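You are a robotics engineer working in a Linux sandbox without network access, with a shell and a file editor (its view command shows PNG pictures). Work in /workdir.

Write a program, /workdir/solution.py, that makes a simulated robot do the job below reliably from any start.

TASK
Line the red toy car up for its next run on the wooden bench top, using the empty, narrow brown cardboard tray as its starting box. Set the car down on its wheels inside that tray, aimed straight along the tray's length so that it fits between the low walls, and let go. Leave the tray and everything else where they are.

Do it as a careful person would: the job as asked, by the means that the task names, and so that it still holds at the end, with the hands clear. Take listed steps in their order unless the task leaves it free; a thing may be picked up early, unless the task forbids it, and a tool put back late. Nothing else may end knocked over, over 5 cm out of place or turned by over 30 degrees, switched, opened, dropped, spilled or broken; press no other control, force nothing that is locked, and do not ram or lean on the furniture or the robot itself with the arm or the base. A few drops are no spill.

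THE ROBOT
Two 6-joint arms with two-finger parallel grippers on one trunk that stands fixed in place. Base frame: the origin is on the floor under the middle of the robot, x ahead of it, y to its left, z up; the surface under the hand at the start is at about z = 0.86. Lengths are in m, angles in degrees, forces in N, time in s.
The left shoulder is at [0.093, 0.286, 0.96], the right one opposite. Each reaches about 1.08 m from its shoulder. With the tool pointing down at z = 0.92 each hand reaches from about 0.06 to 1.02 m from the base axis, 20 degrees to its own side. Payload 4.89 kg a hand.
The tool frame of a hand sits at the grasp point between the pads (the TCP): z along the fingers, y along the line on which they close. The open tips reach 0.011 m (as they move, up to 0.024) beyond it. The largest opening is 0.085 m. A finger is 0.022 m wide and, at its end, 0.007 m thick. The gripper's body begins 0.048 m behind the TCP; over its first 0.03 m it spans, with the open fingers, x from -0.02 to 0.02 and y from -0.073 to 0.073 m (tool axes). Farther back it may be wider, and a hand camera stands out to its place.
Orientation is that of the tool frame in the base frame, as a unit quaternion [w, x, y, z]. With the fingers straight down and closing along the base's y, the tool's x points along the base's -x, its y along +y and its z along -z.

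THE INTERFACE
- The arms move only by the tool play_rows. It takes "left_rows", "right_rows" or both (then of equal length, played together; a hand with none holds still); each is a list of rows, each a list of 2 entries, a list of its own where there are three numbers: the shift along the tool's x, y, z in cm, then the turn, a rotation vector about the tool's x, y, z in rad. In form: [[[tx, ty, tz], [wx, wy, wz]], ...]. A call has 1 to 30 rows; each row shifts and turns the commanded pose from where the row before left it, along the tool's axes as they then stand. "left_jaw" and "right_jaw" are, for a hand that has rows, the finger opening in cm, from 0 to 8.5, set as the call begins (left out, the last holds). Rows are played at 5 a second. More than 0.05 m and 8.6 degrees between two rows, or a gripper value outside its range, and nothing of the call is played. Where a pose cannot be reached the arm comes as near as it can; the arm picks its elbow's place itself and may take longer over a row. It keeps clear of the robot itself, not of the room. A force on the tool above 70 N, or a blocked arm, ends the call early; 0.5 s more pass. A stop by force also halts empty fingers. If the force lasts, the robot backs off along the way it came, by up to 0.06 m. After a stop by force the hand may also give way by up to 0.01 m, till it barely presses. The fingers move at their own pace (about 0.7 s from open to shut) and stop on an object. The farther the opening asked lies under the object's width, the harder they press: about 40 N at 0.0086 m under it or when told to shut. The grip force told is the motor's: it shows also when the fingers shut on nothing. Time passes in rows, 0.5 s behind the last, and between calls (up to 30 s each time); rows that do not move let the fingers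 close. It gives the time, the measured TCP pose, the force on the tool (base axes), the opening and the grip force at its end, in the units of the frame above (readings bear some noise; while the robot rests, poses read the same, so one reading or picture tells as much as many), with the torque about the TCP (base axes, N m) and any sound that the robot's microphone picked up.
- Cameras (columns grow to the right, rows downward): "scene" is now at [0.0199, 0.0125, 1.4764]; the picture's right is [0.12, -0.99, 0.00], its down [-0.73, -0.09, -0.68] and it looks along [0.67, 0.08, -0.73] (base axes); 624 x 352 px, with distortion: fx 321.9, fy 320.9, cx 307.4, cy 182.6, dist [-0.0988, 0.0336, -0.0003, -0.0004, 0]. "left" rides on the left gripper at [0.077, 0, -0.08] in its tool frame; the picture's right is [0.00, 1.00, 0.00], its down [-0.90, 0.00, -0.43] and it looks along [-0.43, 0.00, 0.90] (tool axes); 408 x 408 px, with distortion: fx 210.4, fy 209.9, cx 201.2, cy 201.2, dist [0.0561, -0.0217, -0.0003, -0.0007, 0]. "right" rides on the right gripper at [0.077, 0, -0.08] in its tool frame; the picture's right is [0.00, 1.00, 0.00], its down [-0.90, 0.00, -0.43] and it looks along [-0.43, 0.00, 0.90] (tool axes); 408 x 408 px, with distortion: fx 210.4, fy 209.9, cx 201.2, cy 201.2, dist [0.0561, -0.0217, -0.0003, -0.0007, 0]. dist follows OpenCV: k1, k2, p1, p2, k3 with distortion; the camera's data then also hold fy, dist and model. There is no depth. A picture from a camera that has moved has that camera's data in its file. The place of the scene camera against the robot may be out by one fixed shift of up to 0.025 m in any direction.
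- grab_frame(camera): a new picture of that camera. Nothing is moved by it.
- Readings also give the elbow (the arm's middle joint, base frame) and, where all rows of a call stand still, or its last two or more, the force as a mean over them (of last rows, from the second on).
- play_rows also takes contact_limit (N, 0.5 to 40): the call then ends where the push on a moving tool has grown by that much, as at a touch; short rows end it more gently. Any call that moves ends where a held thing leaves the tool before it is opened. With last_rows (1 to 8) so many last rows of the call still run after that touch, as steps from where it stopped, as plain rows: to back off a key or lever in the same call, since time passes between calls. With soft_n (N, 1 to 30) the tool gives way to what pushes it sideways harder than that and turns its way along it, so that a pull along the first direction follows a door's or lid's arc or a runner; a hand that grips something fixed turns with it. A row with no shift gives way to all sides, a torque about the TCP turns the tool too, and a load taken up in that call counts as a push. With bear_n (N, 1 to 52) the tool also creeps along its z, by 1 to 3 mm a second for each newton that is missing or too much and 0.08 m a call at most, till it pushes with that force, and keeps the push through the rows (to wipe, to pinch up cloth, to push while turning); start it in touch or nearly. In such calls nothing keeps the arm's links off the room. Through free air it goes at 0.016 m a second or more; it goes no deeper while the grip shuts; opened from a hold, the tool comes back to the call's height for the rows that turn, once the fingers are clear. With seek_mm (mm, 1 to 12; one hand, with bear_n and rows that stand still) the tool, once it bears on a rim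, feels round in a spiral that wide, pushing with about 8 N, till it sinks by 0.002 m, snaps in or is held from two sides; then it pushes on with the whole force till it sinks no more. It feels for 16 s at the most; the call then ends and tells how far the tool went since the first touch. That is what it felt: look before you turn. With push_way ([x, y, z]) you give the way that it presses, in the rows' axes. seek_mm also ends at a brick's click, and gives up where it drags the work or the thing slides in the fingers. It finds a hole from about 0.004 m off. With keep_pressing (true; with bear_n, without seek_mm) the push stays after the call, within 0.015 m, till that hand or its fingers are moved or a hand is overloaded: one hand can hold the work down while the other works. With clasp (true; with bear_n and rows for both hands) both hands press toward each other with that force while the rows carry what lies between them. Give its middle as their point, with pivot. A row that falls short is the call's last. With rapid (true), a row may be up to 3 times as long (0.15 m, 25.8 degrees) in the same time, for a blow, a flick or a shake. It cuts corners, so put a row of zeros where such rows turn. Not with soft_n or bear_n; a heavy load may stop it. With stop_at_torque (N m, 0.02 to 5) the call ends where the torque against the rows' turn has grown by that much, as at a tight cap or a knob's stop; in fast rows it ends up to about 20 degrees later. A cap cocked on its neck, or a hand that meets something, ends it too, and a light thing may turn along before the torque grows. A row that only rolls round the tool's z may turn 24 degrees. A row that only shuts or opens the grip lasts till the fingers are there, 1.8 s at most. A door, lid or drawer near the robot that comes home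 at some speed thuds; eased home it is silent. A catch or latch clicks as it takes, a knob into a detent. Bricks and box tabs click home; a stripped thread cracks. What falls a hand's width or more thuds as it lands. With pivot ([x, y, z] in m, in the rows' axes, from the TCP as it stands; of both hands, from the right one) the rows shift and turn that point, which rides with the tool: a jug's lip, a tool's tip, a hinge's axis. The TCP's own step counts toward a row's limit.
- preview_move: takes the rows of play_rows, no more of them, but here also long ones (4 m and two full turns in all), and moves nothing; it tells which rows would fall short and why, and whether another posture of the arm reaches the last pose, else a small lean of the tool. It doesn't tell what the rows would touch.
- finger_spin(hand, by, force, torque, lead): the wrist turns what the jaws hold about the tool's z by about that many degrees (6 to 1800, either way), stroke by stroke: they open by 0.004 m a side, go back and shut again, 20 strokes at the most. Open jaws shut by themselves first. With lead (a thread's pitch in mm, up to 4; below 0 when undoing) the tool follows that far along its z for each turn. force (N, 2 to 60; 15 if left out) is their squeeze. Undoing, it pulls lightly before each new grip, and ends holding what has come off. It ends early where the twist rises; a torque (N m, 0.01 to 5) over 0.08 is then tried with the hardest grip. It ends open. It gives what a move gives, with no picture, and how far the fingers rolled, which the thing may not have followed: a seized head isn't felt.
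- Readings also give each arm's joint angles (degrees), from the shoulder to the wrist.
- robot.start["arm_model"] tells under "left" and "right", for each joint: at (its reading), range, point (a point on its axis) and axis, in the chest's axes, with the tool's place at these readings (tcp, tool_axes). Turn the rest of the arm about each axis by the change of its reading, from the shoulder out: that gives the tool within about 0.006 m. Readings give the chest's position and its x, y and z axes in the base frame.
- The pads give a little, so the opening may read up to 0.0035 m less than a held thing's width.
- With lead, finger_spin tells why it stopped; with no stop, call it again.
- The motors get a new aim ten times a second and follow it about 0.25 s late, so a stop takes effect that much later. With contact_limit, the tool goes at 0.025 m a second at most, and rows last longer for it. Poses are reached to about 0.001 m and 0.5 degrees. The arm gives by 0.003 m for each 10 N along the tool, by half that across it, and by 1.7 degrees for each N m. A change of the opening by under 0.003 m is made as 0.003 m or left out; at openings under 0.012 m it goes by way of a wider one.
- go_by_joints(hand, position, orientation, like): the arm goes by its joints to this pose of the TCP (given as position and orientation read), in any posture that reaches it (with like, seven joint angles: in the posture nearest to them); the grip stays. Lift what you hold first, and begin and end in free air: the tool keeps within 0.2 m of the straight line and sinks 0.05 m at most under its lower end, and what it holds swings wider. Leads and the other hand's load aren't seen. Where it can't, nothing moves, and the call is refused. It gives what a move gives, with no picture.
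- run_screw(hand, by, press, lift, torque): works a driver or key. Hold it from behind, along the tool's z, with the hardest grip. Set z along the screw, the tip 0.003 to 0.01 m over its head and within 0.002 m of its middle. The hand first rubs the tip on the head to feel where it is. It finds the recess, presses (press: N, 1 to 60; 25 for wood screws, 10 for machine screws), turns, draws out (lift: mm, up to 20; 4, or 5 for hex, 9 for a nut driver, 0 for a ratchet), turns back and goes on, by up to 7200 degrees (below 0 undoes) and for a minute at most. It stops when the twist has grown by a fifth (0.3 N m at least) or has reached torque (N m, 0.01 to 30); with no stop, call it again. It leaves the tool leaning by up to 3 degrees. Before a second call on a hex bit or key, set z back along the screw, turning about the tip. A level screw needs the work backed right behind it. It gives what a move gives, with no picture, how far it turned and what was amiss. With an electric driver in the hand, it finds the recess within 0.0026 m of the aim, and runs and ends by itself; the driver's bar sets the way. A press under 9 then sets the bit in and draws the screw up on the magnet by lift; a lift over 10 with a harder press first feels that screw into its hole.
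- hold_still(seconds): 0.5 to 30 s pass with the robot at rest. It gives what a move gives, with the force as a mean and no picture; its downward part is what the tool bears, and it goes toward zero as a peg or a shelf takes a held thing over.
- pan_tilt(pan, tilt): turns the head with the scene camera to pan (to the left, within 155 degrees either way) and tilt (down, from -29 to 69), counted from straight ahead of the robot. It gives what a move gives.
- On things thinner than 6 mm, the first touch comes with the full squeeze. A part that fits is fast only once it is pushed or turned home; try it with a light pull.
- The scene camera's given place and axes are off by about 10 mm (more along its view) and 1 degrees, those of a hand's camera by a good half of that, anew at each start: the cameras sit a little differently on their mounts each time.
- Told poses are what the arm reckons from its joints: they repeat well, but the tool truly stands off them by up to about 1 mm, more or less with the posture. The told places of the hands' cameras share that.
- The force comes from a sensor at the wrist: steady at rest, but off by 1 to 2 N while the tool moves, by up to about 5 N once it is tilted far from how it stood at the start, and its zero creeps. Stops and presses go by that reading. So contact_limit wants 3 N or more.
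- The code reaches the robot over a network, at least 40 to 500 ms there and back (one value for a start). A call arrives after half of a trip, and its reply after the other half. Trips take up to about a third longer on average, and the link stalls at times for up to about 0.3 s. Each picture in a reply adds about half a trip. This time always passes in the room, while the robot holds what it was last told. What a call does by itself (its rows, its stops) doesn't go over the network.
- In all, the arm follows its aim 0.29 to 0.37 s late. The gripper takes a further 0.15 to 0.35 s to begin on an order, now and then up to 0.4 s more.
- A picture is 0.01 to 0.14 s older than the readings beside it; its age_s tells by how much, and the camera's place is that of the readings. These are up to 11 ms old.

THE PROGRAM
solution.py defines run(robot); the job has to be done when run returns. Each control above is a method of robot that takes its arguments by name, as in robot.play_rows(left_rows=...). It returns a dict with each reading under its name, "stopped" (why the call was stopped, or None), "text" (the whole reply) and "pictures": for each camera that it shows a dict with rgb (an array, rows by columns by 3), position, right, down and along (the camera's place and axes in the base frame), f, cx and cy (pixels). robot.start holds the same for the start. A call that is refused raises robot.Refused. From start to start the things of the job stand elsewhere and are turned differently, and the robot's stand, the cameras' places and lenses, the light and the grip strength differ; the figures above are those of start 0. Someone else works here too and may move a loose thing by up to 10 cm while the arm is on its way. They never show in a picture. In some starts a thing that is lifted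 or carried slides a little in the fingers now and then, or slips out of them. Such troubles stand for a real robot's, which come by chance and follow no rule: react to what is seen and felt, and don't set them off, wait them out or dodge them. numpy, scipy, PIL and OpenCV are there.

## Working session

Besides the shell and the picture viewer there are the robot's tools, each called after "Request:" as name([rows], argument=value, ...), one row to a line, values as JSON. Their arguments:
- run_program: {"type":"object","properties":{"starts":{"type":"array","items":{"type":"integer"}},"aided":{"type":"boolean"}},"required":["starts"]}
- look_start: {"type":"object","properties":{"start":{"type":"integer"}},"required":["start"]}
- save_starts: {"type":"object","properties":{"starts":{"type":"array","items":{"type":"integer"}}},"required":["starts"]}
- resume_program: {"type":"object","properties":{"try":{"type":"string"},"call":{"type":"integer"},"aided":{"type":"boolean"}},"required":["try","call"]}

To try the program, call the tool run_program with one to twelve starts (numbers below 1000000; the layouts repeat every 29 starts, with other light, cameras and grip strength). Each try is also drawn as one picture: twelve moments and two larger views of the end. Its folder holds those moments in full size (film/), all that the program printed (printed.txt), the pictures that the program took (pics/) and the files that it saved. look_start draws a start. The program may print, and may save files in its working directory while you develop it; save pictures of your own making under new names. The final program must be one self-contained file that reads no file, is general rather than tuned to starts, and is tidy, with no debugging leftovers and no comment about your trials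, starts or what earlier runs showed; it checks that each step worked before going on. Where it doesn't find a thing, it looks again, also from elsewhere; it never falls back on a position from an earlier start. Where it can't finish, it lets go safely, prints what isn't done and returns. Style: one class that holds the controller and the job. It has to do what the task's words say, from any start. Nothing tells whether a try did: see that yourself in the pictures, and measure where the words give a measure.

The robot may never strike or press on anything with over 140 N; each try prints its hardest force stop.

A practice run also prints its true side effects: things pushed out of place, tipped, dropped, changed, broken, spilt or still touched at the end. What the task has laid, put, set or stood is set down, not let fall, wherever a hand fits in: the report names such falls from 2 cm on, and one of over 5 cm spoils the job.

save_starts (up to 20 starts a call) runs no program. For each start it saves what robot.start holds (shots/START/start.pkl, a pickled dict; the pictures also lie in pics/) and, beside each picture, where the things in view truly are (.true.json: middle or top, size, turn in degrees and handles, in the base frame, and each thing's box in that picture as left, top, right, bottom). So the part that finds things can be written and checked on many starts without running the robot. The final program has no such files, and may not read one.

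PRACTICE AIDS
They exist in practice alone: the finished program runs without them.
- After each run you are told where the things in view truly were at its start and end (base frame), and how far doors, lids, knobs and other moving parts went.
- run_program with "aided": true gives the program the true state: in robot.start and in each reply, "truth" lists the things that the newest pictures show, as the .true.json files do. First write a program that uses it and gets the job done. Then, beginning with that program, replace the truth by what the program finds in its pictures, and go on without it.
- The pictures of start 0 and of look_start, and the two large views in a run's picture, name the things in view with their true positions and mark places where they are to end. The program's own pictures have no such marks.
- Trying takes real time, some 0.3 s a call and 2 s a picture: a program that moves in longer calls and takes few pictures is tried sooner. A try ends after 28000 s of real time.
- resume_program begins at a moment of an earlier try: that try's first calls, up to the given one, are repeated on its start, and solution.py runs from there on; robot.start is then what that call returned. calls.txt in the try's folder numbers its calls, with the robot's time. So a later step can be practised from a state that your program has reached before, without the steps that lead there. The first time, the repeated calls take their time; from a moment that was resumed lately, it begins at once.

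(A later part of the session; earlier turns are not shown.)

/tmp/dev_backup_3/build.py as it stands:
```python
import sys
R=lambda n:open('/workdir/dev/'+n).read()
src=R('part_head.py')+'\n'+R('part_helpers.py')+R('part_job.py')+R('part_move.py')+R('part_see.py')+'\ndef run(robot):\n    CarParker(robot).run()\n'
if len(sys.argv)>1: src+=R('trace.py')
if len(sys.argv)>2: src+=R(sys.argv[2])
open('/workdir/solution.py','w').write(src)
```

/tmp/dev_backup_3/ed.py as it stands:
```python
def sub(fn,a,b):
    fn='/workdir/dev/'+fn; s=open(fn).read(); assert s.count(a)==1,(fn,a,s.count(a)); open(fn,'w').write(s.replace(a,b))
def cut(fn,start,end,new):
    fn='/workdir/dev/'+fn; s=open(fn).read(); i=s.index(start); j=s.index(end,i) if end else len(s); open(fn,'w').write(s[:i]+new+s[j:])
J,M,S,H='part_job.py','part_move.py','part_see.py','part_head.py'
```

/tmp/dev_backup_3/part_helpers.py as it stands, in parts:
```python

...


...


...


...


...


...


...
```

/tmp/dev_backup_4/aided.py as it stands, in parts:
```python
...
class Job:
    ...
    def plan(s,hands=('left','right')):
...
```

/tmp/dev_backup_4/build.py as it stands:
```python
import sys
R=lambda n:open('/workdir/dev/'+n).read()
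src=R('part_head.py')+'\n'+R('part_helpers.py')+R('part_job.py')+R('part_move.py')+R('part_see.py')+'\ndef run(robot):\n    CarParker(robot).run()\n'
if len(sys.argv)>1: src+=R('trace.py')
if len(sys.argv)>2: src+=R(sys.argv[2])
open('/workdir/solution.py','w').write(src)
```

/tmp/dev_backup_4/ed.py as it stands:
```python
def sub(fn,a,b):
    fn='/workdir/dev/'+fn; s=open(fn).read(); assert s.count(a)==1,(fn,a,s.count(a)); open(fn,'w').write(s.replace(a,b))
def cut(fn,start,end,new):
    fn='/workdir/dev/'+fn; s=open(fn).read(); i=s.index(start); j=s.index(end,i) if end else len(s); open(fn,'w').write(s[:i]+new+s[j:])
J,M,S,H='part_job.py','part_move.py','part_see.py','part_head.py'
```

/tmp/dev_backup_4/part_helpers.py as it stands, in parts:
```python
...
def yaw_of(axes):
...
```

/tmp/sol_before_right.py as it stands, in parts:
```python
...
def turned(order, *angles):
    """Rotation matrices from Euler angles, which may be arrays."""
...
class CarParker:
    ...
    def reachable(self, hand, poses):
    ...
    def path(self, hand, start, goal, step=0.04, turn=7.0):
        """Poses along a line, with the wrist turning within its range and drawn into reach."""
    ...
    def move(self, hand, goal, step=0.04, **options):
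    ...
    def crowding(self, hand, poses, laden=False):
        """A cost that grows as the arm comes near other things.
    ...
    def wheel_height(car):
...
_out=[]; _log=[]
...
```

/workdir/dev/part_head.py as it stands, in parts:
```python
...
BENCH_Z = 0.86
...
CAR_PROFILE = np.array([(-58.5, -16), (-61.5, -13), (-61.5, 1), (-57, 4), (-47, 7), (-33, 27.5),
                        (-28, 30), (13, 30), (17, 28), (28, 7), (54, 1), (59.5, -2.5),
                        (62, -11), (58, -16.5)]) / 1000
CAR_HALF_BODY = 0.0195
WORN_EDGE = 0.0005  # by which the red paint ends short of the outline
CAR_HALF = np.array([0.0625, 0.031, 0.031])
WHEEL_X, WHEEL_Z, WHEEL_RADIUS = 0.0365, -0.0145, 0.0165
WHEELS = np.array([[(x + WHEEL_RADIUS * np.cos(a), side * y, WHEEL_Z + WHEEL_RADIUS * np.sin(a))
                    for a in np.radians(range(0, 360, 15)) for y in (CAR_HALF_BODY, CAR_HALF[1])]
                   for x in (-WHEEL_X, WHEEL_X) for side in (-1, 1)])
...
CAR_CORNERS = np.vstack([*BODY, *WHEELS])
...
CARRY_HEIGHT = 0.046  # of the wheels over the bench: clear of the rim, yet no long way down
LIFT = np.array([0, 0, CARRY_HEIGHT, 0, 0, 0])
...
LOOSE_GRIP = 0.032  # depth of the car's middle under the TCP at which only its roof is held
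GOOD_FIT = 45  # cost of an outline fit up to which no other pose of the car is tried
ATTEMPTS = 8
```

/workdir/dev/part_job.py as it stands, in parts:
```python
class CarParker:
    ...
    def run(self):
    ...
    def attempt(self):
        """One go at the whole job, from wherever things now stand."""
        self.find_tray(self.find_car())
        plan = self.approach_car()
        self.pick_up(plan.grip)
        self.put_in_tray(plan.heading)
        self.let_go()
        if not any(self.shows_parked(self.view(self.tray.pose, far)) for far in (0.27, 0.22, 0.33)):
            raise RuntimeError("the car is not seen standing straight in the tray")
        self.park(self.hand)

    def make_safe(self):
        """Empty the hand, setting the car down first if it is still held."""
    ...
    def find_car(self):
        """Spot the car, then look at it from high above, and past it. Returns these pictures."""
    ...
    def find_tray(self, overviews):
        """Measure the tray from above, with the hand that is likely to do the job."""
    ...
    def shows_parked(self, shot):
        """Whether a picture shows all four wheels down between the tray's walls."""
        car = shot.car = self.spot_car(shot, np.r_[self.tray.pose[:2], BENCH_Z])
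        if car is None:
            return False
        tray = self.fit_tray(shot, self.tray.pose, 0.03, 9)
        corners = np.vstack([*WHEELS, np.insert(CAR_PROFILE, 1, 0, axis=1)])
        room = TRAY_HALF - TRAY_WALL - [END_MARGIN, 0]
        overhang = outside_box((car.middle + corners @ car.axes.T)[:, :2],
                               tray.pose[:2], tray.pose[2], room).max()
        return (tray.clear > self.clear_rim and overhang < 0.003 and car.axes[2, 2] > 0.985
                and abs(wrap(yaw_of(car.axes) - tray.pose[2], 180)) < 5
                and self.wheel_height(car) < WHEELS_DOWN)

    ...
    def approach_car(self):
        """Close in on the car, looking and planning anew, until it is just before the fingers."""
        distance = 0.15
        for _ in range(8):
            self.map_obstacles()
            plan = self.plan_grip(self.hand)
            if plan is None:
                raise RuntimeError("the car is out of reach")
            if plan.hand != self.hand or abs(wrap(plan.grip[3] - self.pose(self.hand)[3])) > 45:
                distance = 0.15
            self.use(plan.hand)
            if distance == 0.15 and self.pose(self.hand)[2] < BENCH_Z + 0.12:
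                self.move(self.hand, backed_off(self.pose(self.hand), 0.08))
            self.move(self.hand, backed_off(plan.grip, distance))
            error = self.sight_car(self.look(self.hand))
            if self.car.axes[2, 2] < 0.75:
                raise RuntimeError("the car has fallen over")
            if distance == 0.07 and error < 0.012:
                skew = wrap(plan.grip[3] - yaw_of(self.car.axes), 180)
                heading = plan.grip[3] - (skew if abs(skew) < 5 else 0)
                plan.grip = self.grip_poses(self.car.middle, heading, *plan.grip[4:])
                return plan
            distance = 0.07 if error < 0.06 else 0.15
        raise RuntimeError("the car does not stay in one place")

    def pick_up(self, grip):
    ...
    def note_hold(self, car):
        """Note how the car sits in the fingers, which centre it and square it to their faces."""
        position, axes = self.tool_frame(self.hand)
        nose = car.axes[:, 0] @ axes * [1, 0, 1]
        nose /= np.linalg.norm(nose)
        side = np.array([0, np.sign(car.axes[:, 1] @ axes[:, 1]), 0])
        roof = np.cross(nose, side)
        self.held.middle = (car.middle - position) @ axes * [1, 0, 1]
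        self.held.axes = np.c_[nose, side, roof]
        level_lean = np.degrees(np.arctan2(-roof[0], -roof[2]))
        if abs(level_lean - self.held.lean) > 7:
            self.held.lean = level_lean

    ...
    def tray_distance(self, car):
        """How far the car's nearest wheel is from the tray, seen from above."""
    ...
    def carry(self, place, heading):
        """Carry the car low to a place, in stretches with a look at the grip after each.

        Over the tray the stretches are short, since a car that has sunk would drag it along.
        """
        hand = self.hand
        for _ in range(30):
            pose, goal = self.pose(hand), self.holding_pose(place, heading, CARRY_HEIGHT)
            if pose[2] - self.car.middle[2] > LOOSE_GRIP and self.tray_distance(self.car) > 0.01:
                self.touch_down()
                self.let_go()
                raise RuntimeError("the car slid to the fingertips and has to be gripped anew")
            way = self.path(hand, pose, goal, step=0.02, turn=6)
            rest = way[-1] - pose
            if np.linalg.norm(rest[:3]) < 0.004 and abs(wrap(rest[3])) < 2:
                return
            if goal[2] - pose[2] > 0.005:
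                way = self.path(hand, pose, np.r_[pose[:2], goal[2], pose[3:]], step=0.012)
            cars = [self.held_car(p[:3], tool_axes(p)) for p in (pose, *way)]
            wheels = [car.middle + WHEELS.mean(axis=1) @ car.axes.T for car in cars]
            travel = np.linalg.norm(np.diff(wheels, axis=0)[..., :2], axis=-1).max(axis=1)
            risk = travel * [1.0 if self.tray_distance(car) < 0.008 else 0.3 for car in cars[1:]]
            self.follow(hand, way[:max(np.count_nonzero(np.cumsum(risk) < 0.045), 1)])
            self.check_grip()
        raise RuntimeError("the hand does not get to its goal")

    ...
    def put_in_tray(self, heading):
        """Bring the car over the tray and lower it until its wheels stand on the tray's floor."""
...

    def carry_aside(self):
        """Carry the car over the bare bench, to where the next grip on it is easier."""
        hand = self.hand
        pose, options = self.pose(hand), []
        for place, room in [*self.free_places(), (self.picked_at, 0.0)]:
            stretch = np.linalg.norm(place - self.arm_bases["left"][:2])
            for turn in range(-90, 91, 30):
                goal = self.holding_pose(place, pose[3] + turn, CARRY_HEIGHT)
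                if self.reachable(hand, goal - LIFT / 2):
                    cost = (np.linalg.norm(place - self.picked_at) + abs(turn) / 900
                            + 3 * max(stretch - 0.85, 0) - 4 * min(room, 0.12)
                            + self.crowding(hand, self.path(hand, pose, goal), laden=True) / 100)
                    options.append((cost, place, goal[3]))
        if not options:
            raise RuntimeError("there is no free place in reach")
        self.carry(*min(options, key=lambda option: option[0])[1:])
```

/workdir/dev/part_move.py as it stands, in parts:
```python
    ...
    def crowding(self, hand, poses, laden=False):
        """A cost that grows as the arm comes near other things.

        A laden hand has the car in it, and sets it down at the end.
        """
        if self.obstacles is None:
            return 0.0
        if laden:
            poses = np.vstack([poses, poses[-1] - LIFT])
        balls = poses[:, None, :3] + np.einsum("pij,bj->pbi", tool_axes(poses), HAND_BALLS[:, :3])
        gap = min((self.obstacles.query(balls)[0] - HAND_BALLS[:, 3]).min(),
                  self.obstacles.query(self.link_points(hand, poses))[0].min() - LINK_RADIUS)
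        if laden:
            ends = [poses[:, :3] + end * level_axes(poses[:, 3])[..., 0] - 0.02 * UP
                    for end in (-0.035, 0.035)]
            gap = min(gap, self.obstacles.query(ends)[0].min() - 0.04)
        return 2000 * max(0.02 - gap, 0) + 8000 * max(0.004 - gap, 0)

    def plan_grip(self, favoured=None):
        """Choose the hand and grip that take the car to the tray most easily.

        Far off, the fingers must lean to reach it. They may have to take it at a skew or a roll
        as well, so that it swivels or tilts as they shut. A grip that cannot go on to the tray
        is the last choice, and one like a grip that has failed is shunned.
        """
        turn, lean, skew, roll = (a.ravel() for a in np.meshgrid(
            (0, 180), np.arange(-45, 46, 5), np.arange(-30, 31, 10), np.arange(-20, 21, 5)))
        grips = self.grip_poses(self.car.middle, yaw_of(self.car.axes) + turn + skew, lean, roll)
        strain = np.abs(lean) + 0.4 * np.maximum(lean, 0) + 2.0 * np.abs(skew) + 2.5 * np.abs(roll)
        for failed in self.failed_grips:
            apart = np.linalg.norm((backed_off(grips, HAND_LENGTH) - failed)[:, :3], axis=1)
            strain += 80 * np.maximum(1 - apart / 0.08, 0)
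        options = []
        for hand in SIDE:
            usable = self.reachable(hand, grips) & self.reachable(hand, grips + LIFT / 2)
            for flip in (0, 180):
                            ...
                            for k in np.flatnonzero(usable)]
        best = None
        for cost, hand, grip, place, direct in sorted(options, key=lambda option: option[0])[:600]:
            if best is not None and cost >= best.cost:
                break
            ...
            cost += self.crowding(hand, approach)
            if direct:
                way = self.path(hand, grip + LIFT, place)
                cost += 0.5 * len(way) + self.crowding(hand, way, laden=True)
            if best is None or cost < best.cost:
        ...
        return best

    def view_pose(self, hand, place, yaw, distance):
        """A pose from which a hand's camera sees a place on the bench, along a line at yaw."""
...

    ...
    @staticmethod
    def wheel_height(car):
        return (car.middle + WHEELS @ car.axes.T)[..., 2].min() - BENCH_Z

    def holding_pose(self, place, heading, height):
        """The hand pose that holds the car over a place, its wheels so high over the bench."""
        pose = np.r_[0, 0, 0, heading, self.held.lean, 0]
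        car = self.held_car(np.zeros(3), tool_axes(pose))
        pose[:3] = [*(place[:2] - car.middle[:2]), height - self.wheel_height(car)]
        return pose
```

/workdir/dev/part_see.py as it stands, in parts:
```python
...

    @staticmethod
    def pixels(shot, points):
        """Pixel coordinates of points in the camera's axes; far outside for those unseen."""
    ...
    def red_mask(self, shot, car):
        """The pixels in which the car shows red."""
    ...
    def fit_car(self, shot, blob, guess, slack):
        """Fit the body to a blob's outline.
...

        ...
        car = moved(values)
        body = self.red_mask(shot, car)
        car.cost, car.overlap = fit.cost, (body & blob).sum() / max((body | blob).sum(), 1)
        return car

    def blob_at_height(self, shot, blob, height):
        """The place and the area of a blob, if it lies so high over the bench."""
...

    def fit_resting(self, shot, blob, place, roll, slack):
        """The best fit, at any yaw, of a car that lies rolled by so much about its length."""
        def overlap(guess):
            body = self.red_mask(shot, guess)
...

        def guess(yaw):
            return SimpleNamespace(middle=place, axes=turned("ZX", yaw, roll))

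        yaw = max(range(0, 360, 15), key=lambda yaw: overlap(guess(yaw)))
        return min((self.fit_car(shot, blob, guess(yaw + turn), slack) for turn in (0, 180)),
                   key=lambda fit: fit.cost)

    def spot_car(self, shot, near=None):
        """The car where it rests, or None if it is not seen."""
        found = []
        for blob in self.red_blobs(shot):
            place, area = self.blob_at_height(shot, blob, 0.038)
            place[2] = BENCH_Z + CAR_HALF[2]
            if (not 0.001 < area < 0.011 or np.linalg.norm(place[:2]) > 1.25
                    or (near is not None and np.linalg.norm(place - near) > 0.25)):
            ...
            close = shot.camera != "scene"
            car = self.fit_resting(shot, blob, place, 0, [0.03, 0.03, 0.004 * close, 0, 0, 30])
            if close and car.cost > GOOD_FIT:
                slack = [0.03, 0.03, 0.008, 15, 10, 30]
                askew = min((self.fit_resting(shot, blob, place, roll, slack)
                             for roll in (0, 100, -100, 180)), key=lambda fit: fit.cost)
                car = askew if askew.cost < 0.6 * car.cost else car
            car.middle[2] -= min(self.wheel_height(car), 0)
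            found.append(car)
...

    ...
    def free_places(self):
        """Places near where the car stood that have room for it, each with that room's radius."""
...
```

View /tmp/a.png

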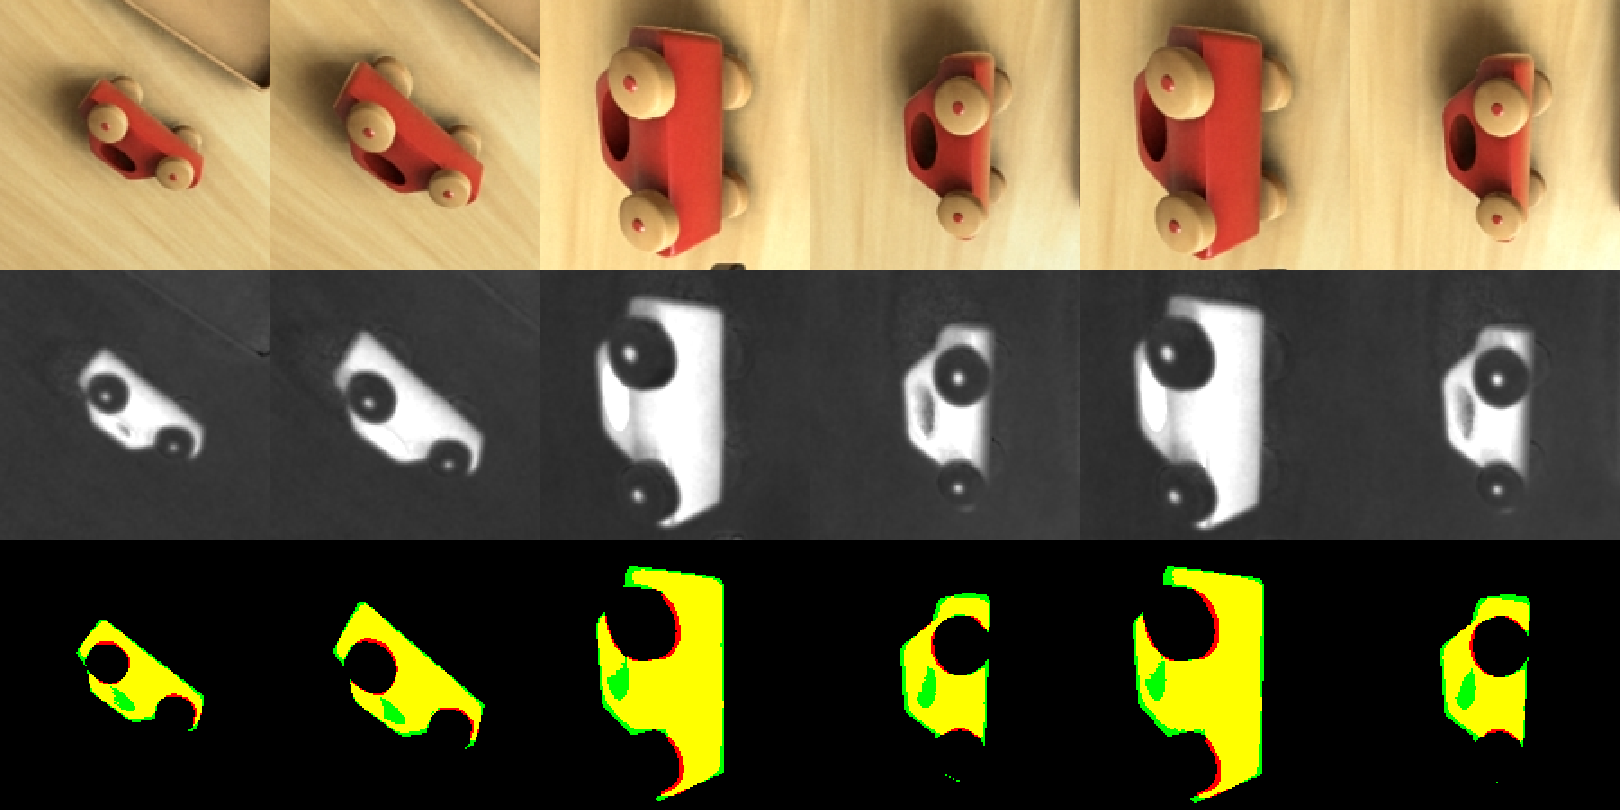

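```bash
cd /workdir/dev && cat > /tmp/e5.py <<'EOF'
import sys; sys.path.insert(0,'/workdir/dev')
from ed import *
cut(S,'        def overlap(guess):','        return min((self.fit_car(shot, blob, guess(yaw + turn)','''        def guess(yaw):
            car = SimpleNamespace(middle=place, axes=turned("ZX", yaw, roll))
            red = self.red_mask(shot, car)
            if red.any():
                car.middle = 2 * place - self.blob_at_height(shot, red, CAR_HALF[2])[0]
            return car

        place = self.blob_at_height(shot, blob, CAR_HALF[2])[0]
        yaw = max(range(0, 360, 15), key=lambda yaw: self.overlap(shot, blob, guess(yaw)))
''')
sub(S,'def fit_resting(self, shot, blob, place, roll, slack):','def fit_resting(self, shot, blob, roll, slack):')
sub(S,'''        body = self.red_mask(shot, car)
        car.cost, car.overlap = fit.cost, (body & blob).sum() / max((body | blob).sum(), 1)
        return car
''','''        car.cost, car.overlap = fit.cost, self.overlap(shot, blob, car)
        return car

    def overlap(self, shot, blob, car):
        red = self.red_mask(shot, car)
        return (red & blob).sum() / (red | blob).sum()
''')
sub(S,'''            place[2] = BENCH_Z + CAR_HALF[2]
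''','')
sub(S,'self.fit_resting(shot, blob, place, 0, [','self.fit_resting(shot, blob, 0, [')
sub(S,'''                askew = min((self.fit_resting(shot, blob, place, roll, slack)
                             for roll in (0, 100, -100, 180)), key=lambda fit: fit.cost)''','''                askew = min((self.fit_resting(shot, blob, roll, slack)
                             for roll in (0, 105, -105, 180)), key=lambda fit: fit.cost)''')
EOF
python3 /tmp/e5.py && python3 build.py && time python3 t_spot.py pass | tee /tmp/spot_after.txt | tail -40
```

```text
009_start34 9 none
1 010_start44 11 [ 2.7 -6.3  2.   4.7 20.1  0. ] true tilt 20 ov 0.89
1 010_start44 12 [ 4.9 -2.7  7.6 20.  75.   0. ] true tilt 20 ov 0.85
1 010_start44 16 [ 5.6 -0.4  0.1 13.  22.3  0. ] true tilt 13 ov 0.90
1 010_start44 17 [ 1.4 -9.5  0.6 13.  13.7  1. ] true tilt 13 ov 0.79
1 010_start44 18 [ 1.4 -5.9  0.3 13.  54.2  0. ] true tilt 13 ov 0.75
1 010_start45 10 [ 2.2  3.3  0.3 12.  32.6  0. ] true tilt 12 ov 0.90
1 010_start45 11 [ 1.8  5.3  0.8 12.  32.6  0. ] true tilt 12 ov 0.91
1 010_start48 10 [ 4.4 -3.2  2.6 11.  62.   1. ] true tilt 11 ov 0.71
1 010_start48 11 [ 0.9 -9.   3.1 11.  67.5  1. ] true tilt 11 ov 0.74
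1 010_start48 12 [ 3.  -2.6  0.3 11.  77.5  0. ] true tilt 11 ov 0.69
1 014_start62 18 [ 4.1 -1.6  0.7 12.  20.4  0. ] true tilt 12 ov 0.89
1 014_start62 20 [ 3.5 -1.   3.  12.  25.2  0. ] true tilt 12 ov 0.91
1 014_start62 21 [ 3.2 -1.3  3.6 12.  27.9  0. ] true tilt 12 ov 0.91
0 016_start63 3 [38.2  0.  40.   0.  86.6  0. ] true tilt 0 ov 0.42
017_start76 3 none
0 018_start81 13 [ 3.9 -7.   3.  11.  16.2  0. ] true tilt 11 ov 0.89
0 018_start81 15 [ 3.4 -6.4  3.3 11.  14.4  0. ] true tilt 11 ov 0.92
0 018_start82 13 [ 0.5 -1.2  0.4 12.  26.2  0. ] true tilt 12 ov 0.90
0 018_start82 15 [ 1.3 -2.4  3.5 12.  23.   0. ] true tilt 12 ov 0.91
1 018_start85 11 [ 1.8 -0.6  2.  19.  41.9  0. ] true tilt 19 ov 0.85
1 018_start85 12 [ 2.  -0.6  1.5 19.  43.7  0. ] true tilt 19 ov 0.84
bench 238 xy [1.9 5.6] z [0.  0.  1.1] yaw [0.5 1.9] cost [18.4 39.9 75.2] flips 202.0
tray 150 xy [1.5 4.3] z [-4.   0.4  2.8] yaw [0.4 2.1] cost [19.8 39.1 71.3] flips 21.0
real	1m14.731s
user	1m14.662s
sys	0m0.473s
```

```bash
cd /workdir/dev && cat > /tmp/e6.py <<'EOF'
import sys; sys.path.insert(0,'/workdir/dev')
from ed import *
# constants
sub(H,'''CAR_HALF_BODY = 0.0195
''','''CAR_HALF_BODY = 0.0195
BODY_RISE = 0.007  # of the body's middle over that of the whole car
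''')
sub(H,'''GOOD_FIT =''','''RIGHTING_ROLL = 55  # takes a car that lay on its side past its tipping point
GOOD_FIT =''')
# job
sub(J,'''        self.put_in_tray(plan.heading)
''','''        if self.car.axes[2, 2] < 0.5:
            raise RuntimeError("the car has fallen over and has to be stood up first")
        self.put_in_tray(plan.heading)
''')
sub(J,'''            if self.car.axes[2, 2] < 0.75:
                raise RuntimeError("the car has fallen over")
''','')
sub(J,'plan.grip = self.grip_poses(self.car.middle, heading, *plan.grip[4:])','plan.grip = self.grip_poses(self.grip_point(), heading, *plan.grip[4:])')
sub(M,'''        grips = self.grip_poses(self.car.middle, yaw_of(self.car.axes) + turn + skew, lean, roll)''','''        grips = self.grip_poses(self.grip_point(), yaw_of(self.car.axes) + turn + skew, lean, roll)''')
sub(M,'''    @staticmethod
    def grip_poses(''','''    def grip_point(self):
        """The car's middle, shifted sideways to that of its body if it is tilted."""
        return self.car.middle + BODY_RISE * self.car.axes[:, 2] * [1, 1, 0]

    @staticmethod
    def grip_poses(''')
sub(J,'''        corners = np.vstack([*WHEELS, np.insert(CAR_PROFILE, 1, 0, axis=1)])
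''','')
sub(J,'(car.middle + corners @ car.axes.T)','(car.middle + CAR_CORNERS @ car.axes.T)')
cut(J,'        side = np.array([0, np.sign(car.axes[:, 1]','        if abs(level_lean','''        across = np.array([0.0, 1.0, 0.0])
        side = max((way * axis for way in (-1, 1) for axis in (across, np.cross(nose, across))),
                   key=lambda side: car.axes[:, 1] @ axes @ side)
        roof = np.cross(nose, side)
        self.held.middle = (car.middle - position) @ axes * [1, 0, 1] - BODY_RISE * roof * across
        self.held.axes = np.c_[nose, side, roof]
        level_lean = np.degrees(np.arctan(-nose[2] / nose[0]))
''')
sub(J,'''            if pose[2] - self.car.middle[2] > LOOSE_GRIP and self.tray_distance(self.car) > 0.01:
''','''            over_tray = self.tray_distance(self.car) < 0.01
            if pose[2] - self.car.middle[2] > LOOSE_GRIP + 0.006 * over_tray:
''')
cut(J,'    def carry_aside(self):',None,'''    def carry_aside(self):
        """Carry the car over the bare bench, to where the next grip on it is easier.

        One that had fallen over is rolled there, so that it settles toward its wheels.
        """
        hand = self.hand
        pose, best = self.pose(hand), None
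        for cost, place, heading, roll in sorted(self.aside_options(), key=lambda option: option[0]):
            if best is not None and cost >= best.cost:
                break
            over = self.holding_pose(place, heading, CARRY_HEIGHT)
            down = self.holding_pose(place, heading, 0.0, roll)
            if self.reachable(hand, np.array([over - LIFT / 2, down])).all():
                way = np.vstack([self.path(hand, pose, over), self.path(hand, over, down)])
                cost += self.crowding(hand, way, laden=True) / 100
                if best is None or cost < best.cost:
                    best = SimpleNamespace(cost=cost, place=place, heading=heading, roll=roll)
        if best is None:
            raise RuntimeError("there is no free place in reach")
        self.carry(best.place, best.heading)
        if best.roll:
            self.move(hand, self.holding_pose(best.place, best.heading, 0.015, best.roll))

''')
sub(M,'''    def view_pose(''','''    def aside_options(self):
        """Costs, places, headings and rolls for setting the held car down on the bench.

        A rolled hand points away from its shoulder.
        """
        roof = self.held.axes[:, 2]
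        rolls = [roll for roll in (-RIGHTING_ROLL, RIGHTING_ROLL) if roll * roof[1] >= 0]
        held_heading = self.pose(self.hand)[3]
        for place, room in [*self.free_places(), (self.picked_at, 0.0)]:
            stretch = np.linalg.norm(place - self.arm_bases["left"][:2])
            cost = (np.linalg.norm(place - self.picked_at) + 3 * max(stretch - 0.85, 0)
                    - 4 * min(room, 0.12))
            x, y = place - self.arm_bases[self.hand][:2]
            for turn in range(-90, 91, 30):
                if roof[2] < -0.5:
                    yield cost + abs(turn) / 900, place, held_heading + turn, 0
                    continue
                for roll in rolls:
                    heading = np.degrees(np.arctan2(y, x)) - np.copysign(90, roll) + turn / 2
                    yield cost + abs(turn) / 600, place, heading, roll

    def view_pose(''')
sub(M,'''        """A cost that grows as the arm comes near other things.

        A laden hand has the car in it, and sets it down at the end.
        """
        if self.obstacles is None:
            return 0.0
        if laden:
            poses = np.vstack([poses, poses[-1] - LIFT])
''','''        """A cost that grows as the arm, and the car in a laden hand, come near other things."""
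        if self.obstacles is None:
            return 0.0
''')
sub(M,'''                way = self.path(hand, grip + LIFT, place)
''','''                way = np.vstack([self.path(hand, grip + LIFT, place), place - LIFT])
''')
sub(M,'''    def wheel_height(car):
        return (car.middle + WHEELS @ car.axes.T)[..., 2].min() - BENCH_Z

    def holding_pose(self, place, heading, height):
        """The hand pose that holds the car over a place, its wheels so high over the bench."""
        pose = np.r_[0, 0, 0, heading, self.held.lean, 0]
''','''    def wheel_height(car):
        """How high the car's lowest point is over the bench."""
        return (car.middle + CAR_CORNERS @ car.axes.T)[:, 2].min() - BENCH_Z

    def holding_pose(self, place, heading, height, roll=0.0):
        """The hand pose that holds the car over a place, so high over the bench."""
        pose = np.r_[0, 0, 0, heading, self.held.lean, roll]
''')
EOF
python3 /tmp/e6.py && sed -i 's/wheel_height/clearance/g' part_*.py && printf '\n' >> part_helpers.py && tail -c 200 part_helpers.py | cat -A | tail -4
cat > x_tip.py <<'EOF'

def _go(j):
    # lays the car on its side (or, twice, on its roof) first, then starts afresh
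    rng=np.random.default_rng(int(j.state['pictures']['scene']['rgb'].sum()))
    times=TIMES[rng.integers(len(TIMES))]; print('TIP',times)
    for k in range(times):
        j.find_tray(j.find_car()); j.pick_up(j.approach_car().grip)
        roof=j.held.axes[:,2]; opts=j.aside_options
        def options():
            for place,room in [*j.free_places(),(j.picked_at,0.0)]:
                x,y=place-j.arm_bases[j.hand][:2]
                for roll in ([-np.sign(roof[1])*70] if k else [sgn*60]):
                    for turn in (-30,0,30):
                        yield np.linalg.norm(place-j.picked_at)-4*min(room,0.10)+rng.uniform(0,0.1),place,np.degrees(np.arctan2(y,x))-np.copysign(90,roll)+turn,roll
        sgn=rng.choice([-1,1]); j.aside_options=options
        j.make_safe(); j.aside_options=opts
    _out.append('TIPPED'); j.picked_at=j.tray=None; j.shots[:]=j.shots[:2]
    j.run()
TIMES=[1]
EOF
python3 build.py dev x_tip.py; awk 'length>100{print FILENAME":"FNR": "length": "$0}' part_*.py
```

```text
    """Hand poses drawn back along the fingers."""$
    return poses - distance * tool_axes(poses)[..., 2] @ np.eye(3, 6)$
$
$
part_job.py:335: 101:         for cost, place, heading, roll in sorted(self.aside_options(), key=lambda option: option[0]):
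part_see.py:114: 101:         x, y, z = np.moveaxis((eye - car.middle + depth[..., None] * rays[:, None]) @ car.axes, 2, 0)
```

Request:
run_program(starts=[89,90,91,92], aided=true)

```text
start 89: the program crashed; ended at 36 s after 19 calls; force stops 0; side effects: none; picture: runs/019_start89/film.png
truly, at the start (base frame, m): toy car middle [0.959, -0.071, 0.891], turned 67.0 degrees; egg tray top [0.812, 0.144, 0.864], turned -129.0 degrees; sponge middle [0.61, -0.2, 0.876]; egg boiler lid middle [0.813, -0.262, 0.974], turned to -0.0 degrees (shut 0.0, open 105.0); egg boiler start button middle [0.753, -0.185, 0.894], slid to -0.0 (shut 0.0, open 0.002); egg boiler middle [0.813, -0.262, 0.897], turned -135.0 degrees; rubber duck middle [0.61, 0.012, 0.898], turned 135.0 degrees; egg boiler cord middle [0.89, -0.44, 0.899]
truly, at the end (base frame, m): toy car middle [0.96, -0.072, 0.891], turned 74.0 degrees; egg tray top [0.812, 0.144, 0.864], turned -129.0 degrees; bottle of boiled water middle [1.045, -0.182, 0.939], turned -135.0 degrees; sugar cube middle [1.128, -0.083, 0.87], turned -140.0 degrees; sugar cube middle [1.146, -0.1, 0.87], turned -134.0 degrees; sugar cube middle [1.148, -0.062, 0.87], turned -135.0 degrees; sugar cube middle [1.166, -0.078, 0.87], turned -133.0 degrees; sugar cube middle [1.164, -0.118, 0.87], turned -135.0 degrees; sugar cube middle [1.168, -0.039, 0.87], turned -139.0 degrees; egg boiler lid middle [0.813, -0.262, 0.974], turned to -0.0 degrees (shut 0.0, open 105.0); egg boiler start button middle [0.753, -0.185, 0.894], slid to -0.0 (shut 0.0, open 0.002); sugar box middle [1.179, -0.076, 0.87], turned -135.0 degrees; egg boiler middle [0.813, -0.262, 0.897], turned -135.0 degrees; sugar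 cube middle [1.188, -0.058, 0.87], turned -131.0 degrees; sugar cube middle [1.191, -0.02, 0.87], turned -129.0 degrees; sugar cube middle [1.209, -0.038, 0.87], turned -137.0 degrees
truly, parts that move: egg boiler lid turns from 0 (shut) to 105 (open) degrees: -0 at the start, -0 to -0 on the way, -0 at the end; egg boiler start button slides from 0 (shut) to 2 (open) mm: -0 at the start, -0 to -0 on the way, -0 at the end; right bench top drawer slides from 0 (shut) to 520 (open) mm: 0 at the start, 0 to 0 on the way, 0 at the end; buckwheat dispenser crank turns from 0 (shut) to 360 (open) degrees: 0 at the start, 0 to 0 on the way, 0 at the end
TIP 1
Traceback (most recent call last):
  File "solution.py", line 1153, in run
    try: _go(j)
         ~~~^^^
  File "solution.py", line 1163, in _go
    j.find_tray(j.find_car()); j.pick_up(j.approach_car().grip)
                               ~~~~~~~~~^^^^^^^^^^^^^^^^^^^^^^^
  File "solution.py", line 298, in pick_up
    self.move(hand, grip + LIFT, step=0.012)
    ~~~~~~~~~^^^^^^^^^^^^^^^^^^^^^^^^^^^^^^^
  File "solution.py", line 529, in move
    return self.follow(hand, self.path(hand, self.pose(hand), goal, step), **options)
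           ~~~~~~~~~~~^^^^^^^^^^^^^^^^^^^^^^^^^^^^^^^^^^^^^^^^^^^^^^^^^^^^^^^^^^^^^^^
  File "solution.py", line 1134, in _fol
    return _follow(self,hand,poses,**o)
  File "solution.py", line 525, in follow
    raise RuntimeError(self.state["stopped"])
RuntimeError: stopped in row 4 (right hand): the held thing left the tool; the commanded pose is now the measured one

start 90: the program ran to its end; ended at 106 s after 67 calls; force stops 0; side effects: none; picture: runs/019_start90/film.png
truly, at the start (base frame, m): toy car middle [0.849, 0.071, 0.891], turned 68.0 degrees; egg tray top [0.772, 0.189, 0.864], turned -135.0 degrees; sponge middle [0.61, -0.2, 0.876]; egg boiler start button middle [0.753, -0.185, 0.894], slid to -0.0 (shut 0.0, open 0.002); egg boiler lid middle [0.813, -0.262, 0.974], turned to -0.0 degrees (shut 0.0, open 105.0); rubber duck middle [0.588, 0.034, 0.898], turned 135.0 degrees; egg boiler middle [0.813, -0.262, 0.897], turned -135.0 degrees; egg tray middle [0.772, 0.189, 0.871], turned -135.0 degrees; egg boiler plug middle [0.899, -0.489, 1.03], turned -135.0 degrees; right bench top drawer middle [0.727, -0.083, 0.704], slid to 0.0 (shut 0.0, open 0.52); egg boiler cord middle [0.89, -0.44, 0.899]; lid middle [1.045, -0.182, 1.013], turned -135.0 degrees
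truly, at the end (base frame, m): toy car middle [0.77, 0.19, 0.895], turned -135.0 degrees; sponge middle [0.61, -0.2, 0.876]
truly, parts that move: egg boiler start button slides from 0 (shut) to 2 (open) mm: -0 at the start, -0 to -0 on the way, -0 at the end; egg boiler lid turns from 0 (shut) to 105 (open) degrees: -0 at the start, -0 to -0 on the way, -0 at the end; right bench top drawer slides from 0 (shut) to 520 (open) mm: 0 at the start, 0 to 0 on the way, 0 at the end; buckwheat dispenser crank turns from 0 (shut) to 360 (open) degrees: 0 at the start, 0 to 0 on the way, 0 at the end
TIP 1
Setback: stopped in row 27 (left hand): the held thing left the tool; the commanded pose is now the measured one
Done: the car stands on its wheels in the tray, along its length.

start 91: the program ran to its end; ended at 330 s after 181 calls; force stops 0; side effects: toy car tipped; picture: runs/019_start91/film.png
truly, at the start (base frame, m): toy car middle [0.919, 0.185, 0.891], turned -176.0 degrees; egg tray top [0.839, 0.308, 0.864], turned -133.0 degrees; sponge middle [0.575, -0.165, 0.876]; egg boiler start button middle [0.718, -0.149, 0.894], slid to -0.0 (shut 0.0, open 0.002); egg boiler lid middle [0.778, -0.227, 0.974], turned to -0.0 degrees (shut 0.0, open 105.0); egg tray middle [0.839, 0.308, 0.871], turned -133.0 degrees; rubber duck middle [0.719, 0.111, 0.898], turned 135.0 degrees; egg boiler middle [0.778, -0.226, 0.897], turned -135.0 degrees
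truly, at the end (base frame, m): toy car middle [0.863, 0.188, 0.889], turned 42.0 degrees; egg tray top [0.839, 0.308, 0.864], turned -133.0 degrees; egg tray middle [0.839, 0.308, 0.871], turned -133.0 degrees; rubber duck middle [0.719, 0.111, 0.898], turned 135.0 degrees; kitchen scale middle [1.082, 0.417, 0.869], turned 135.0 degrees; china bowl middle [1.194, 0.206, 0.888], turned 135.0 degrees; lid middle [1.01, -0.147, 1.013], turned -135.0 degrees; buckwheat dispenser crank middle [1.219, 0.126, 1.065], turned to 0.0 degrees (shut 0.0, open 360.0); bottle of boiled water middle [1.01, -0.147, 0.939], turned -135.0 degrees; sugar box middle [1.144, -0.041, 0.87], turned -135.0 degrees; right bench top drawer middle [0.691, -0.048, 0.704], slid to 0.0 (shut 0.0, open 0.52); egg boiler lid middle [0.778, -0.227, 0.974], turned to -0.0 degrees (shut 0.0, open 105.0); egg boiler middle [0.778, -0.226, 0.897], turned -135.0 degrees; sponge middle [0.575, -0.165, 0.876]
truly, parts that move: egg boiler start button slides from 0 (shut) to 2 (open) mm: -0 at the start, -0 to -0 on the way, -0 at the end; egg boiler lid turns from 0 (shut) to 105 (open) degrees: -0 at the start, -0 to -0 on the way, -0 at the end; buckwheat dispenser crank turns from 0 (shut) to 360 (open) degrees: 0 at the start, 0 to 0 on the way, 0 at the end; kitchen scale tare button slides from 0 (shut) to 2 (open) mm: -0 at the start, -0 to -0 on the way, -0 at the end; right bench top drawer slides from 0 (shut) to 520 (open) mm: 0 at the start, 0 to 0 on the way, 0 at the end
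TIP 1
Setback: the car is not between the fingers
Setback: the car is not between the fingers
Setback: the car is not between the fingers
Setback: the car is not between the fingers
Setback: the car is not between the fingers
Setback: the car is not between the fingers
Setback: the car is not between the fingers
Setback: the car is not between the fingers
Not done: the car is not lined up in the tray.

start 92: the program ran to its end; ended at 210 s after 116 calls; force stops 0; side effects: toy car tipped; picture: runs/019_start92/film.png
truly, at the start (base frame, m): toy car middle [0.87, 0.013, 0.891], turned 154.0 degrees; egg tray top [0.756, 0.163, 0.864], turned 81.0 degrees; sponge middle [0.61, -0.2, 0.876]; egg boiler start button middle [0.753, -0.185, 0.894], slid to -0.0 (shut 0.0, open 0.002); egg boiler lid middle [0.813, -0.262, 0.974], turned to -0.0 degrees (shut 0.0, open 105.0); rubber duck middle [0.566, 0.057, 0.898], turned 135.0 degrees; egg boiler middle [0.813, -0.262, 0.897], turned -135.0 degrees; egg tray middle [0.756, 0.163, 0.871], turned 81.0 degrees
truly, at the end (base frame, m): toy car middle [0.771, -0.004, 0.889], turned 29.0 degrees; egg tray top [0.756, 0.163, 0.864], turned 81.0 degrees; egg tray middle [0.756, 0.163, 0.871], turned 81.0 degrees; egg boiler start button middle [0.753, -0.185, 0.894], slid to -0.0 (shut 0.0, open 0.002); rubber duck middle [0.566, 0.057, 0.898], turned 135.0 degrees; egg boiler lid middle [0.813, -0.262, 0.974], turned to -0.0 degrees (shut 0.0, open 105.0); sponge middle [0.61, -0.2, 0.876]; egg boiler middle [0.813, -0.262, 0.897], turned -135.0 degrees; right bench top drawer middle [0.727, -0.083, 0.704], slid to 0.0 (shut 0.0, open 0.52); lid middle [1.045, -0.182, 1.013],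 turned -135.0 degrees; bottle of boiled water middle [1.045, -0.182, 0.939], turned -135.0 degrees; sugar cube middle [1.128, -0.083, 0.87], turned -140.0 degrees; sugar cube middle [1.146, -0.1, 0.87], turned -134.0 degrees; sugar cube middle [1.166, -0.078, 0.87], turned -133.0 degrees; sugar box middle [1.179, -0.076, 0.87], turned -135.0 degrees
truly, parts that move: egg boiler start button slides from 0 (shut) to 2 (open) mm: -0 at the start, -0 to -0 on the way, -0 at the end; egg boiler lid turns from 0 (shut) to 105 (open) degrees: -0 at the start, -0 to -0 on the way, -0 at the end; right bench top drawer slides from 0 (shut) to 520 (open) mm: 0 at the start, 0 to 0 on the way, 0 at the end
TIP 1
Setback: the car is no longer where it was
Setback: the car is no longer where it was
Setback: the car is no longer where it was
Setback: the car is no longer where it was
Setback: the car is no longer where it was
Setback: the car is no longer where it was
Setback: the car is no longer where it was
Setback: the car is no longer where it was
Not done: the car is not lined up in the tray.
```

```bash
cd /workdir/runs && for s in 89 90; do echo == $s; cut -c1-170 019_start$s/trace.txt | grep -v "fit_tray\|sight_car" | sed 's/TRUE egg.*//' | head -42; done; for s in 91 92; do echo == $s; sed -n '/TIPPED/,$p' 019_start$s/trace.txt | cut -c1-170 | sed 's/TRUE egg.*//' | head -24; done
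```

```text
== 89
       pic 0 scene TRUE toy car [0.959, -0.071, 0.891] 67.0 0 
   5.4 spot_car() car[ 0.9423 -0.0723  0.891 ] yaw 65.9 tilt 0.0 cost 11 ov 0.78
       pic 1 right TRUE toy car [0.959, -0.071, 0.891] 67.0 0 
   9.8 spot_car() car[ 0.9638 -0.0714  0.891 ] yaw 66.2 tilt 0.0 cost 11 ov 0.89
       pic 2 right TRUE toy car [0.959, -0.071, 0.891] 67.0 0 
  11.9 plan_grip() plan right cost 43 [  0.959  -0.077   0.908 246.231 -20.      5.   ] -> 230
       pic 3 right TRUE toy car [0.959, -0.071, 0.891] 67.0 0 
  21.4 spot_car() None
  21.4 plan_grip() plan right cost 29 [  0.958  -0.075   0.908 246.231 -15.     10.   ] -> 231
       pic 4 right TRUE toy car [0.959, -0.071, 0.891] 67.0 0 
  24.6 spot_car() car[ 0.9603 -0.0699  0.891 ] yaw 67.4 tilt 0.0 cost 21 ov 0.90
  24.6 plan_grip() plan right cost 25 [  0.956  -0.076   0.908 247.366 -20.      5.   ] -> 231
       pic 5 right TRUE toy car [0.959, -0.071, 0.891] 67.0 0 
  26.8 spot_car() car[ 0.9592 -0.0697  0.891 ] yaw 67.2 tilt 0.0 cost 17 ov 0.92
       pic 6 right TRUE toy car [0.959, -0.071, 0.891] 67.0 0 
  31.4 refit_car() car[ 0.9596 -0.0699  0.89  ] yaw 67.5 tilt 1.0 cost 28 ov 0.91
  36.3 STOP stopped in row 4 (right hand): the held thing left the tool; the commanded pose is now the
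== 90
       pic 0 scene TRUE toy car [0.849, 0.071, 0.891] 68.0 0 
   6.0 spot_car() car[0.8475 0.0893 0.891 ] yaw 75.7 tilt 0.0 cost 12 ov 0.75
       pic 1 left TRUE toy car [0.849, 0.071, 0.891] 68.0 0 
   9.6 spot_car() car[0.851  0.0724 0.891 ] yaw 68.3 tilt 0.0 cost 20 ov 0.86
       pic 2 left TRUE toy car [0.849, 0.071, 0.891] 68.0 0 
  11.6 plan_grip() plan left cost 2 [ 0.851  0.072  0.906 68.296  0.     0.   ] -> 50
       pic 3 left TRUE toy car [0.849, 0.071, 0.891] 68.0 0 
  19.2 spot_car() car[0.8501 0.0701 0.891 ] yaw 68.7 tilt 0.0 cost 33 ov 0.84
  19.2 plan_grip() plan left cost -12 [ 0.851  0.072  0.906 68.296  0.     0.   ] -> 46
       pic 4 left TRUE toy car [0.849, 0.071, 0.891] 68.0 0 
  22.1 spot_car() car[0.8477 0.0706 0.891 ] yaw 68.6 tilt 0.0 cost 26 ov 0.84
  22.1 plan_grip() plan left cost -12 [ 0.848  0.071  0.906 68.65   0.     0.   ] -> 46
       pic 5 left TRUE toy car [0.849, 0.071, 0.891] 68.0 0 
  23.8 spot_car() car[0.8481 0.071  0.891 ] yaw 68.9 tilt 0.0 cost 44 ov 0.84
       pic 6 left TRUE toy car [0.849, 0.071, 0.891] 68.0 0 
  28.5 refit_car() car[0.8492 0.0708 0.8867] yaw 67.6 tilt 0.8 cost 39 ov 0.80
       pic 7 left TRUE toy car [0.849, 0.072, 0.937] 69.0 0 
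  32.9 refit_car() car[0.8487 0.0718 0.9342] yaw 68.8 tilt 0.6 cost 41 ov 0.80
  32.9 refit_car() car[0.849  0.0722 0.9331] yaw 68.5 tilt 5.6 cost 41 ov 0.81
  39.5 STOP stopped in row 27 (left hand): the held thing left the tool; the commanded pose is now the
  43.0 let_go() None
TIPPED
       pic 8 scene TRUE toy car [0.875, 0.058, 0.891] -86.0 0 
  49.0 spot_car() car[0.8786 0.0771 0.891 ] yaw -80.2 tilt 0.0 cost 20 ov 0.66
       pic 9 left TRUE toy car [0.875, 0.058, 0.891] -86.0 0 
  53.2 spot_car() car[0.8796 0.0585 0.891 ] yaw -86.1 tilt 0.0 cost 27 ov 0.80
       pic 10 left TRUE toy car [0.875, 0.058, 0.891] -86.0 0 
  55.2 plan_grip() plan left cost 9 [ 0.88   0.06   0.907 93.864 -5.     0.   ] -> 50
       pic 11 left TRUE toy car [0.875, 0.058, 0.891] -86.0 0 
  62.3 spot_car() car[0.8825 0.0558 0.891 ] yaw -83.5 tilt 0.0 cost 40 ov 0.74
  62.3 plan_grip() plan left cost -6 [ 0.88   0.06   0.907 93.864 -5.     0.   ] -> 46
       pic 12 left TRUE toy car [0.875, 0.058, 0.891] -86.0 0 
  65.7 spot_car() car[0.8761 0.0566 0.891 ] yaw -86.4 tilt 0.0 cost 23 ov 0.89
  65.7 plan_grip() plan left cost -6 [ 0.876  0.058  0.907 93.578 -5.     0.   ] -> 46
       pic 13 left TRUE toy car [0.875, 0.058, 0.891] -86.0 0 
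  67.9 spot_car() car[0.8746 0.0573 0.891 ] yaw -86.3 tilt 0.0 cost 48 ov 0.89
       pic 14 left TRUE toy car [0.875, 0.058, 0.891] -86.0 0 
  73.2 refit_car() car[0.8746 0.0574 0.8863] yaw -85.5 tilt 0.8 cost 38 ov 0.80
       pic 15 left TRUE toy car [0.875, 0.058, 0.936] -86.0 1 
  77.6 refit_car() car[0.8743 0.0576 0.9323] yaw -86.0 tilt 0.7 cost 40 ov 0.80
  77.6 refit_car() car[0.8743 0.058  0.9322] yaw -85.9 tilt 2.9 cost 41 ov 0.80
       pic 16 left TRUE toy car [0.875, 0.058, 0.941] -86.0 1 
== 91
TIPPED
       pic 10 scene TRUE toy car [0.863, 0.188, 0.889] 42.0 111 
  59.3 spot_car() car[0.8151 0.1677 0.891 ] yaw -145.4 tilt 0.0 cost 36 ov 0.47
       pic 11 left TRUE toy car [0.863, 0.188, 0.889] 42.0 111 
  63.1 spot_car() car[0.8627 0.1852 0.8905] yaw 41.9 tilt 115.3 cost 11 ov 0.73
  63.1 sight_car() 0.05847421271767569
       pic 12 left TRUE toy car [0.863, 0.188, 0.889] 42.0 111 
  65.8 plan_grip() plan left cost 2 [ 0.859  0.19   0.905 41.901  0.     0.   ] -> 50
       pic 13 left TRUE toy car [0.863, 0.188, 0.889] 42.0 111 
  73.0 spot_car() car[0.8628 0.1897 0.9041] yaw 44.2 tilt 117.8 cost 21 ov 0.71
  73.0 fit_tray(0.12, 60) tray[ 0.8383  0.3067 46.5   ] sc 1.000 merit 0.71 seen 1.00 clear 0.71
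  73.0 plan_grip() plan left cost -13 [ 0.859  0.19   0.905 41.901  0.     0.   ] -> 46
       pic 14 left TRUE toy car [0.863, 0.188, 0.889] 42.0 111 
  77.1 spot_car() car[0.862  0.1878 0.8902] yaw 42.5 tilt 108.3 cost 12 ov 0.75
  77.1 sight_car() 0.0033776448121234886
  77.1 plan_grip() plan left cost -13 [ 0.858  0.193  0.905 42.507  0.     0.   ] -> 46
       pic 15 left TRUE toy car [0.863, 0.188, 0.889] 42.0 111 
  80.2 spot_car() car[0.8611 0.1867 0.8918] yaw 43.0 tilt 111.0 cost 30 ov 0.67
  80.2 sight_car() 0.0026723643938668306
       pic 16 left TRUE toy car [0.863, 0.188, 0.889] 42.0 111 
  86.0 refit_car() None
  89.3 let_go() None
       pic 17 scene TRUE toy car [0.863, 0.188, 0.889] 42.0 111 
  95.5 spot_car() car[0.8156 0.1681 0.891 ] yaw -144.9 tilt 0.0 cost 35 ov 0.48
== 92
TIPPED
       pic 11 scene TRUE toy car [0.771, -0.004, 0.889] 29.0 111 
  60.5 spot_car() car[ 0.7794 -0.0043  0.891 ] yaw -148.3 tilt 0.0 cost 50 ov 0.49
       pic 12 left TRUE toy car [0.771, -0.004, 0.889] 29.0 111 
  65.2 spot_car() car[ 0.7536 -0.013   0.8975] yaw 38.8 tilt 131.0 cost 56 ov 0.36
  65.2 sight_car() 0.03547674810470242
       pic 13 left TRUE toy car [0.771, -0.004, 0.889] 29.0 111 
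  68.9 plan_grip() plan left cost 4 [ 0.749 -0.01   0.913 38.835  0.     0.   ] -> 75
       pic 14 left TRUE toy car [0.771, -0.004, 0.889] 29.0 111 
  77.0 spot_car() None
  77.0 fit_tray(0.12, 60) tray[ 0.7552  0.1607 81.    ] sc 0.990 merit 0.67 seen 1.00 clear 0.67
  77.0 plan_grip() plan left cost -11 [ 0.749 -0.01   0.913 38.835  0.     0.   ] -> 81
       pic 15 left TRUE toy car [0.771, -0.004, 0.889] 29.0 111 
  80.2 spot_car() car[ 0.7654 -0.0051  0.8964] yaw 32.3 tilt 113.9 cost 59 ov 0.50
  80.2 sight_car() 0.021133684501001775
  80.2 plan_grip() plan left cost -11 [ 0.762 -0.     0.911 32.288  0.     0.   ] -> 81
       pic 16 left TRUE toy car [0.771, -0.004, 0.889] 29.0 111 
  83.2 spot_car() None
       pic 17 scene TRUE toy car [0.771, -0.004, 0.889] 29.0 111 
  90.2 spot_car() car[ 0.7795 -0.0042  0.891 ] yaw -147.8 tilt 0.0 cost 50 ov 0.49
       pic 18 left TRUE toy car [0.771, -0.004, 0.889] 29.0 111 
  94.1 spot_car() car[ 0.7535 -0.0118  0.8976] yaw 39.4 tilt 129.8 cost 57 ov 0.41
  94.1 sight_car() 0.03543679692632188
       pic 19 left TRUE toy car [0.771, -0.004, 0.889] 29.0 111 
```

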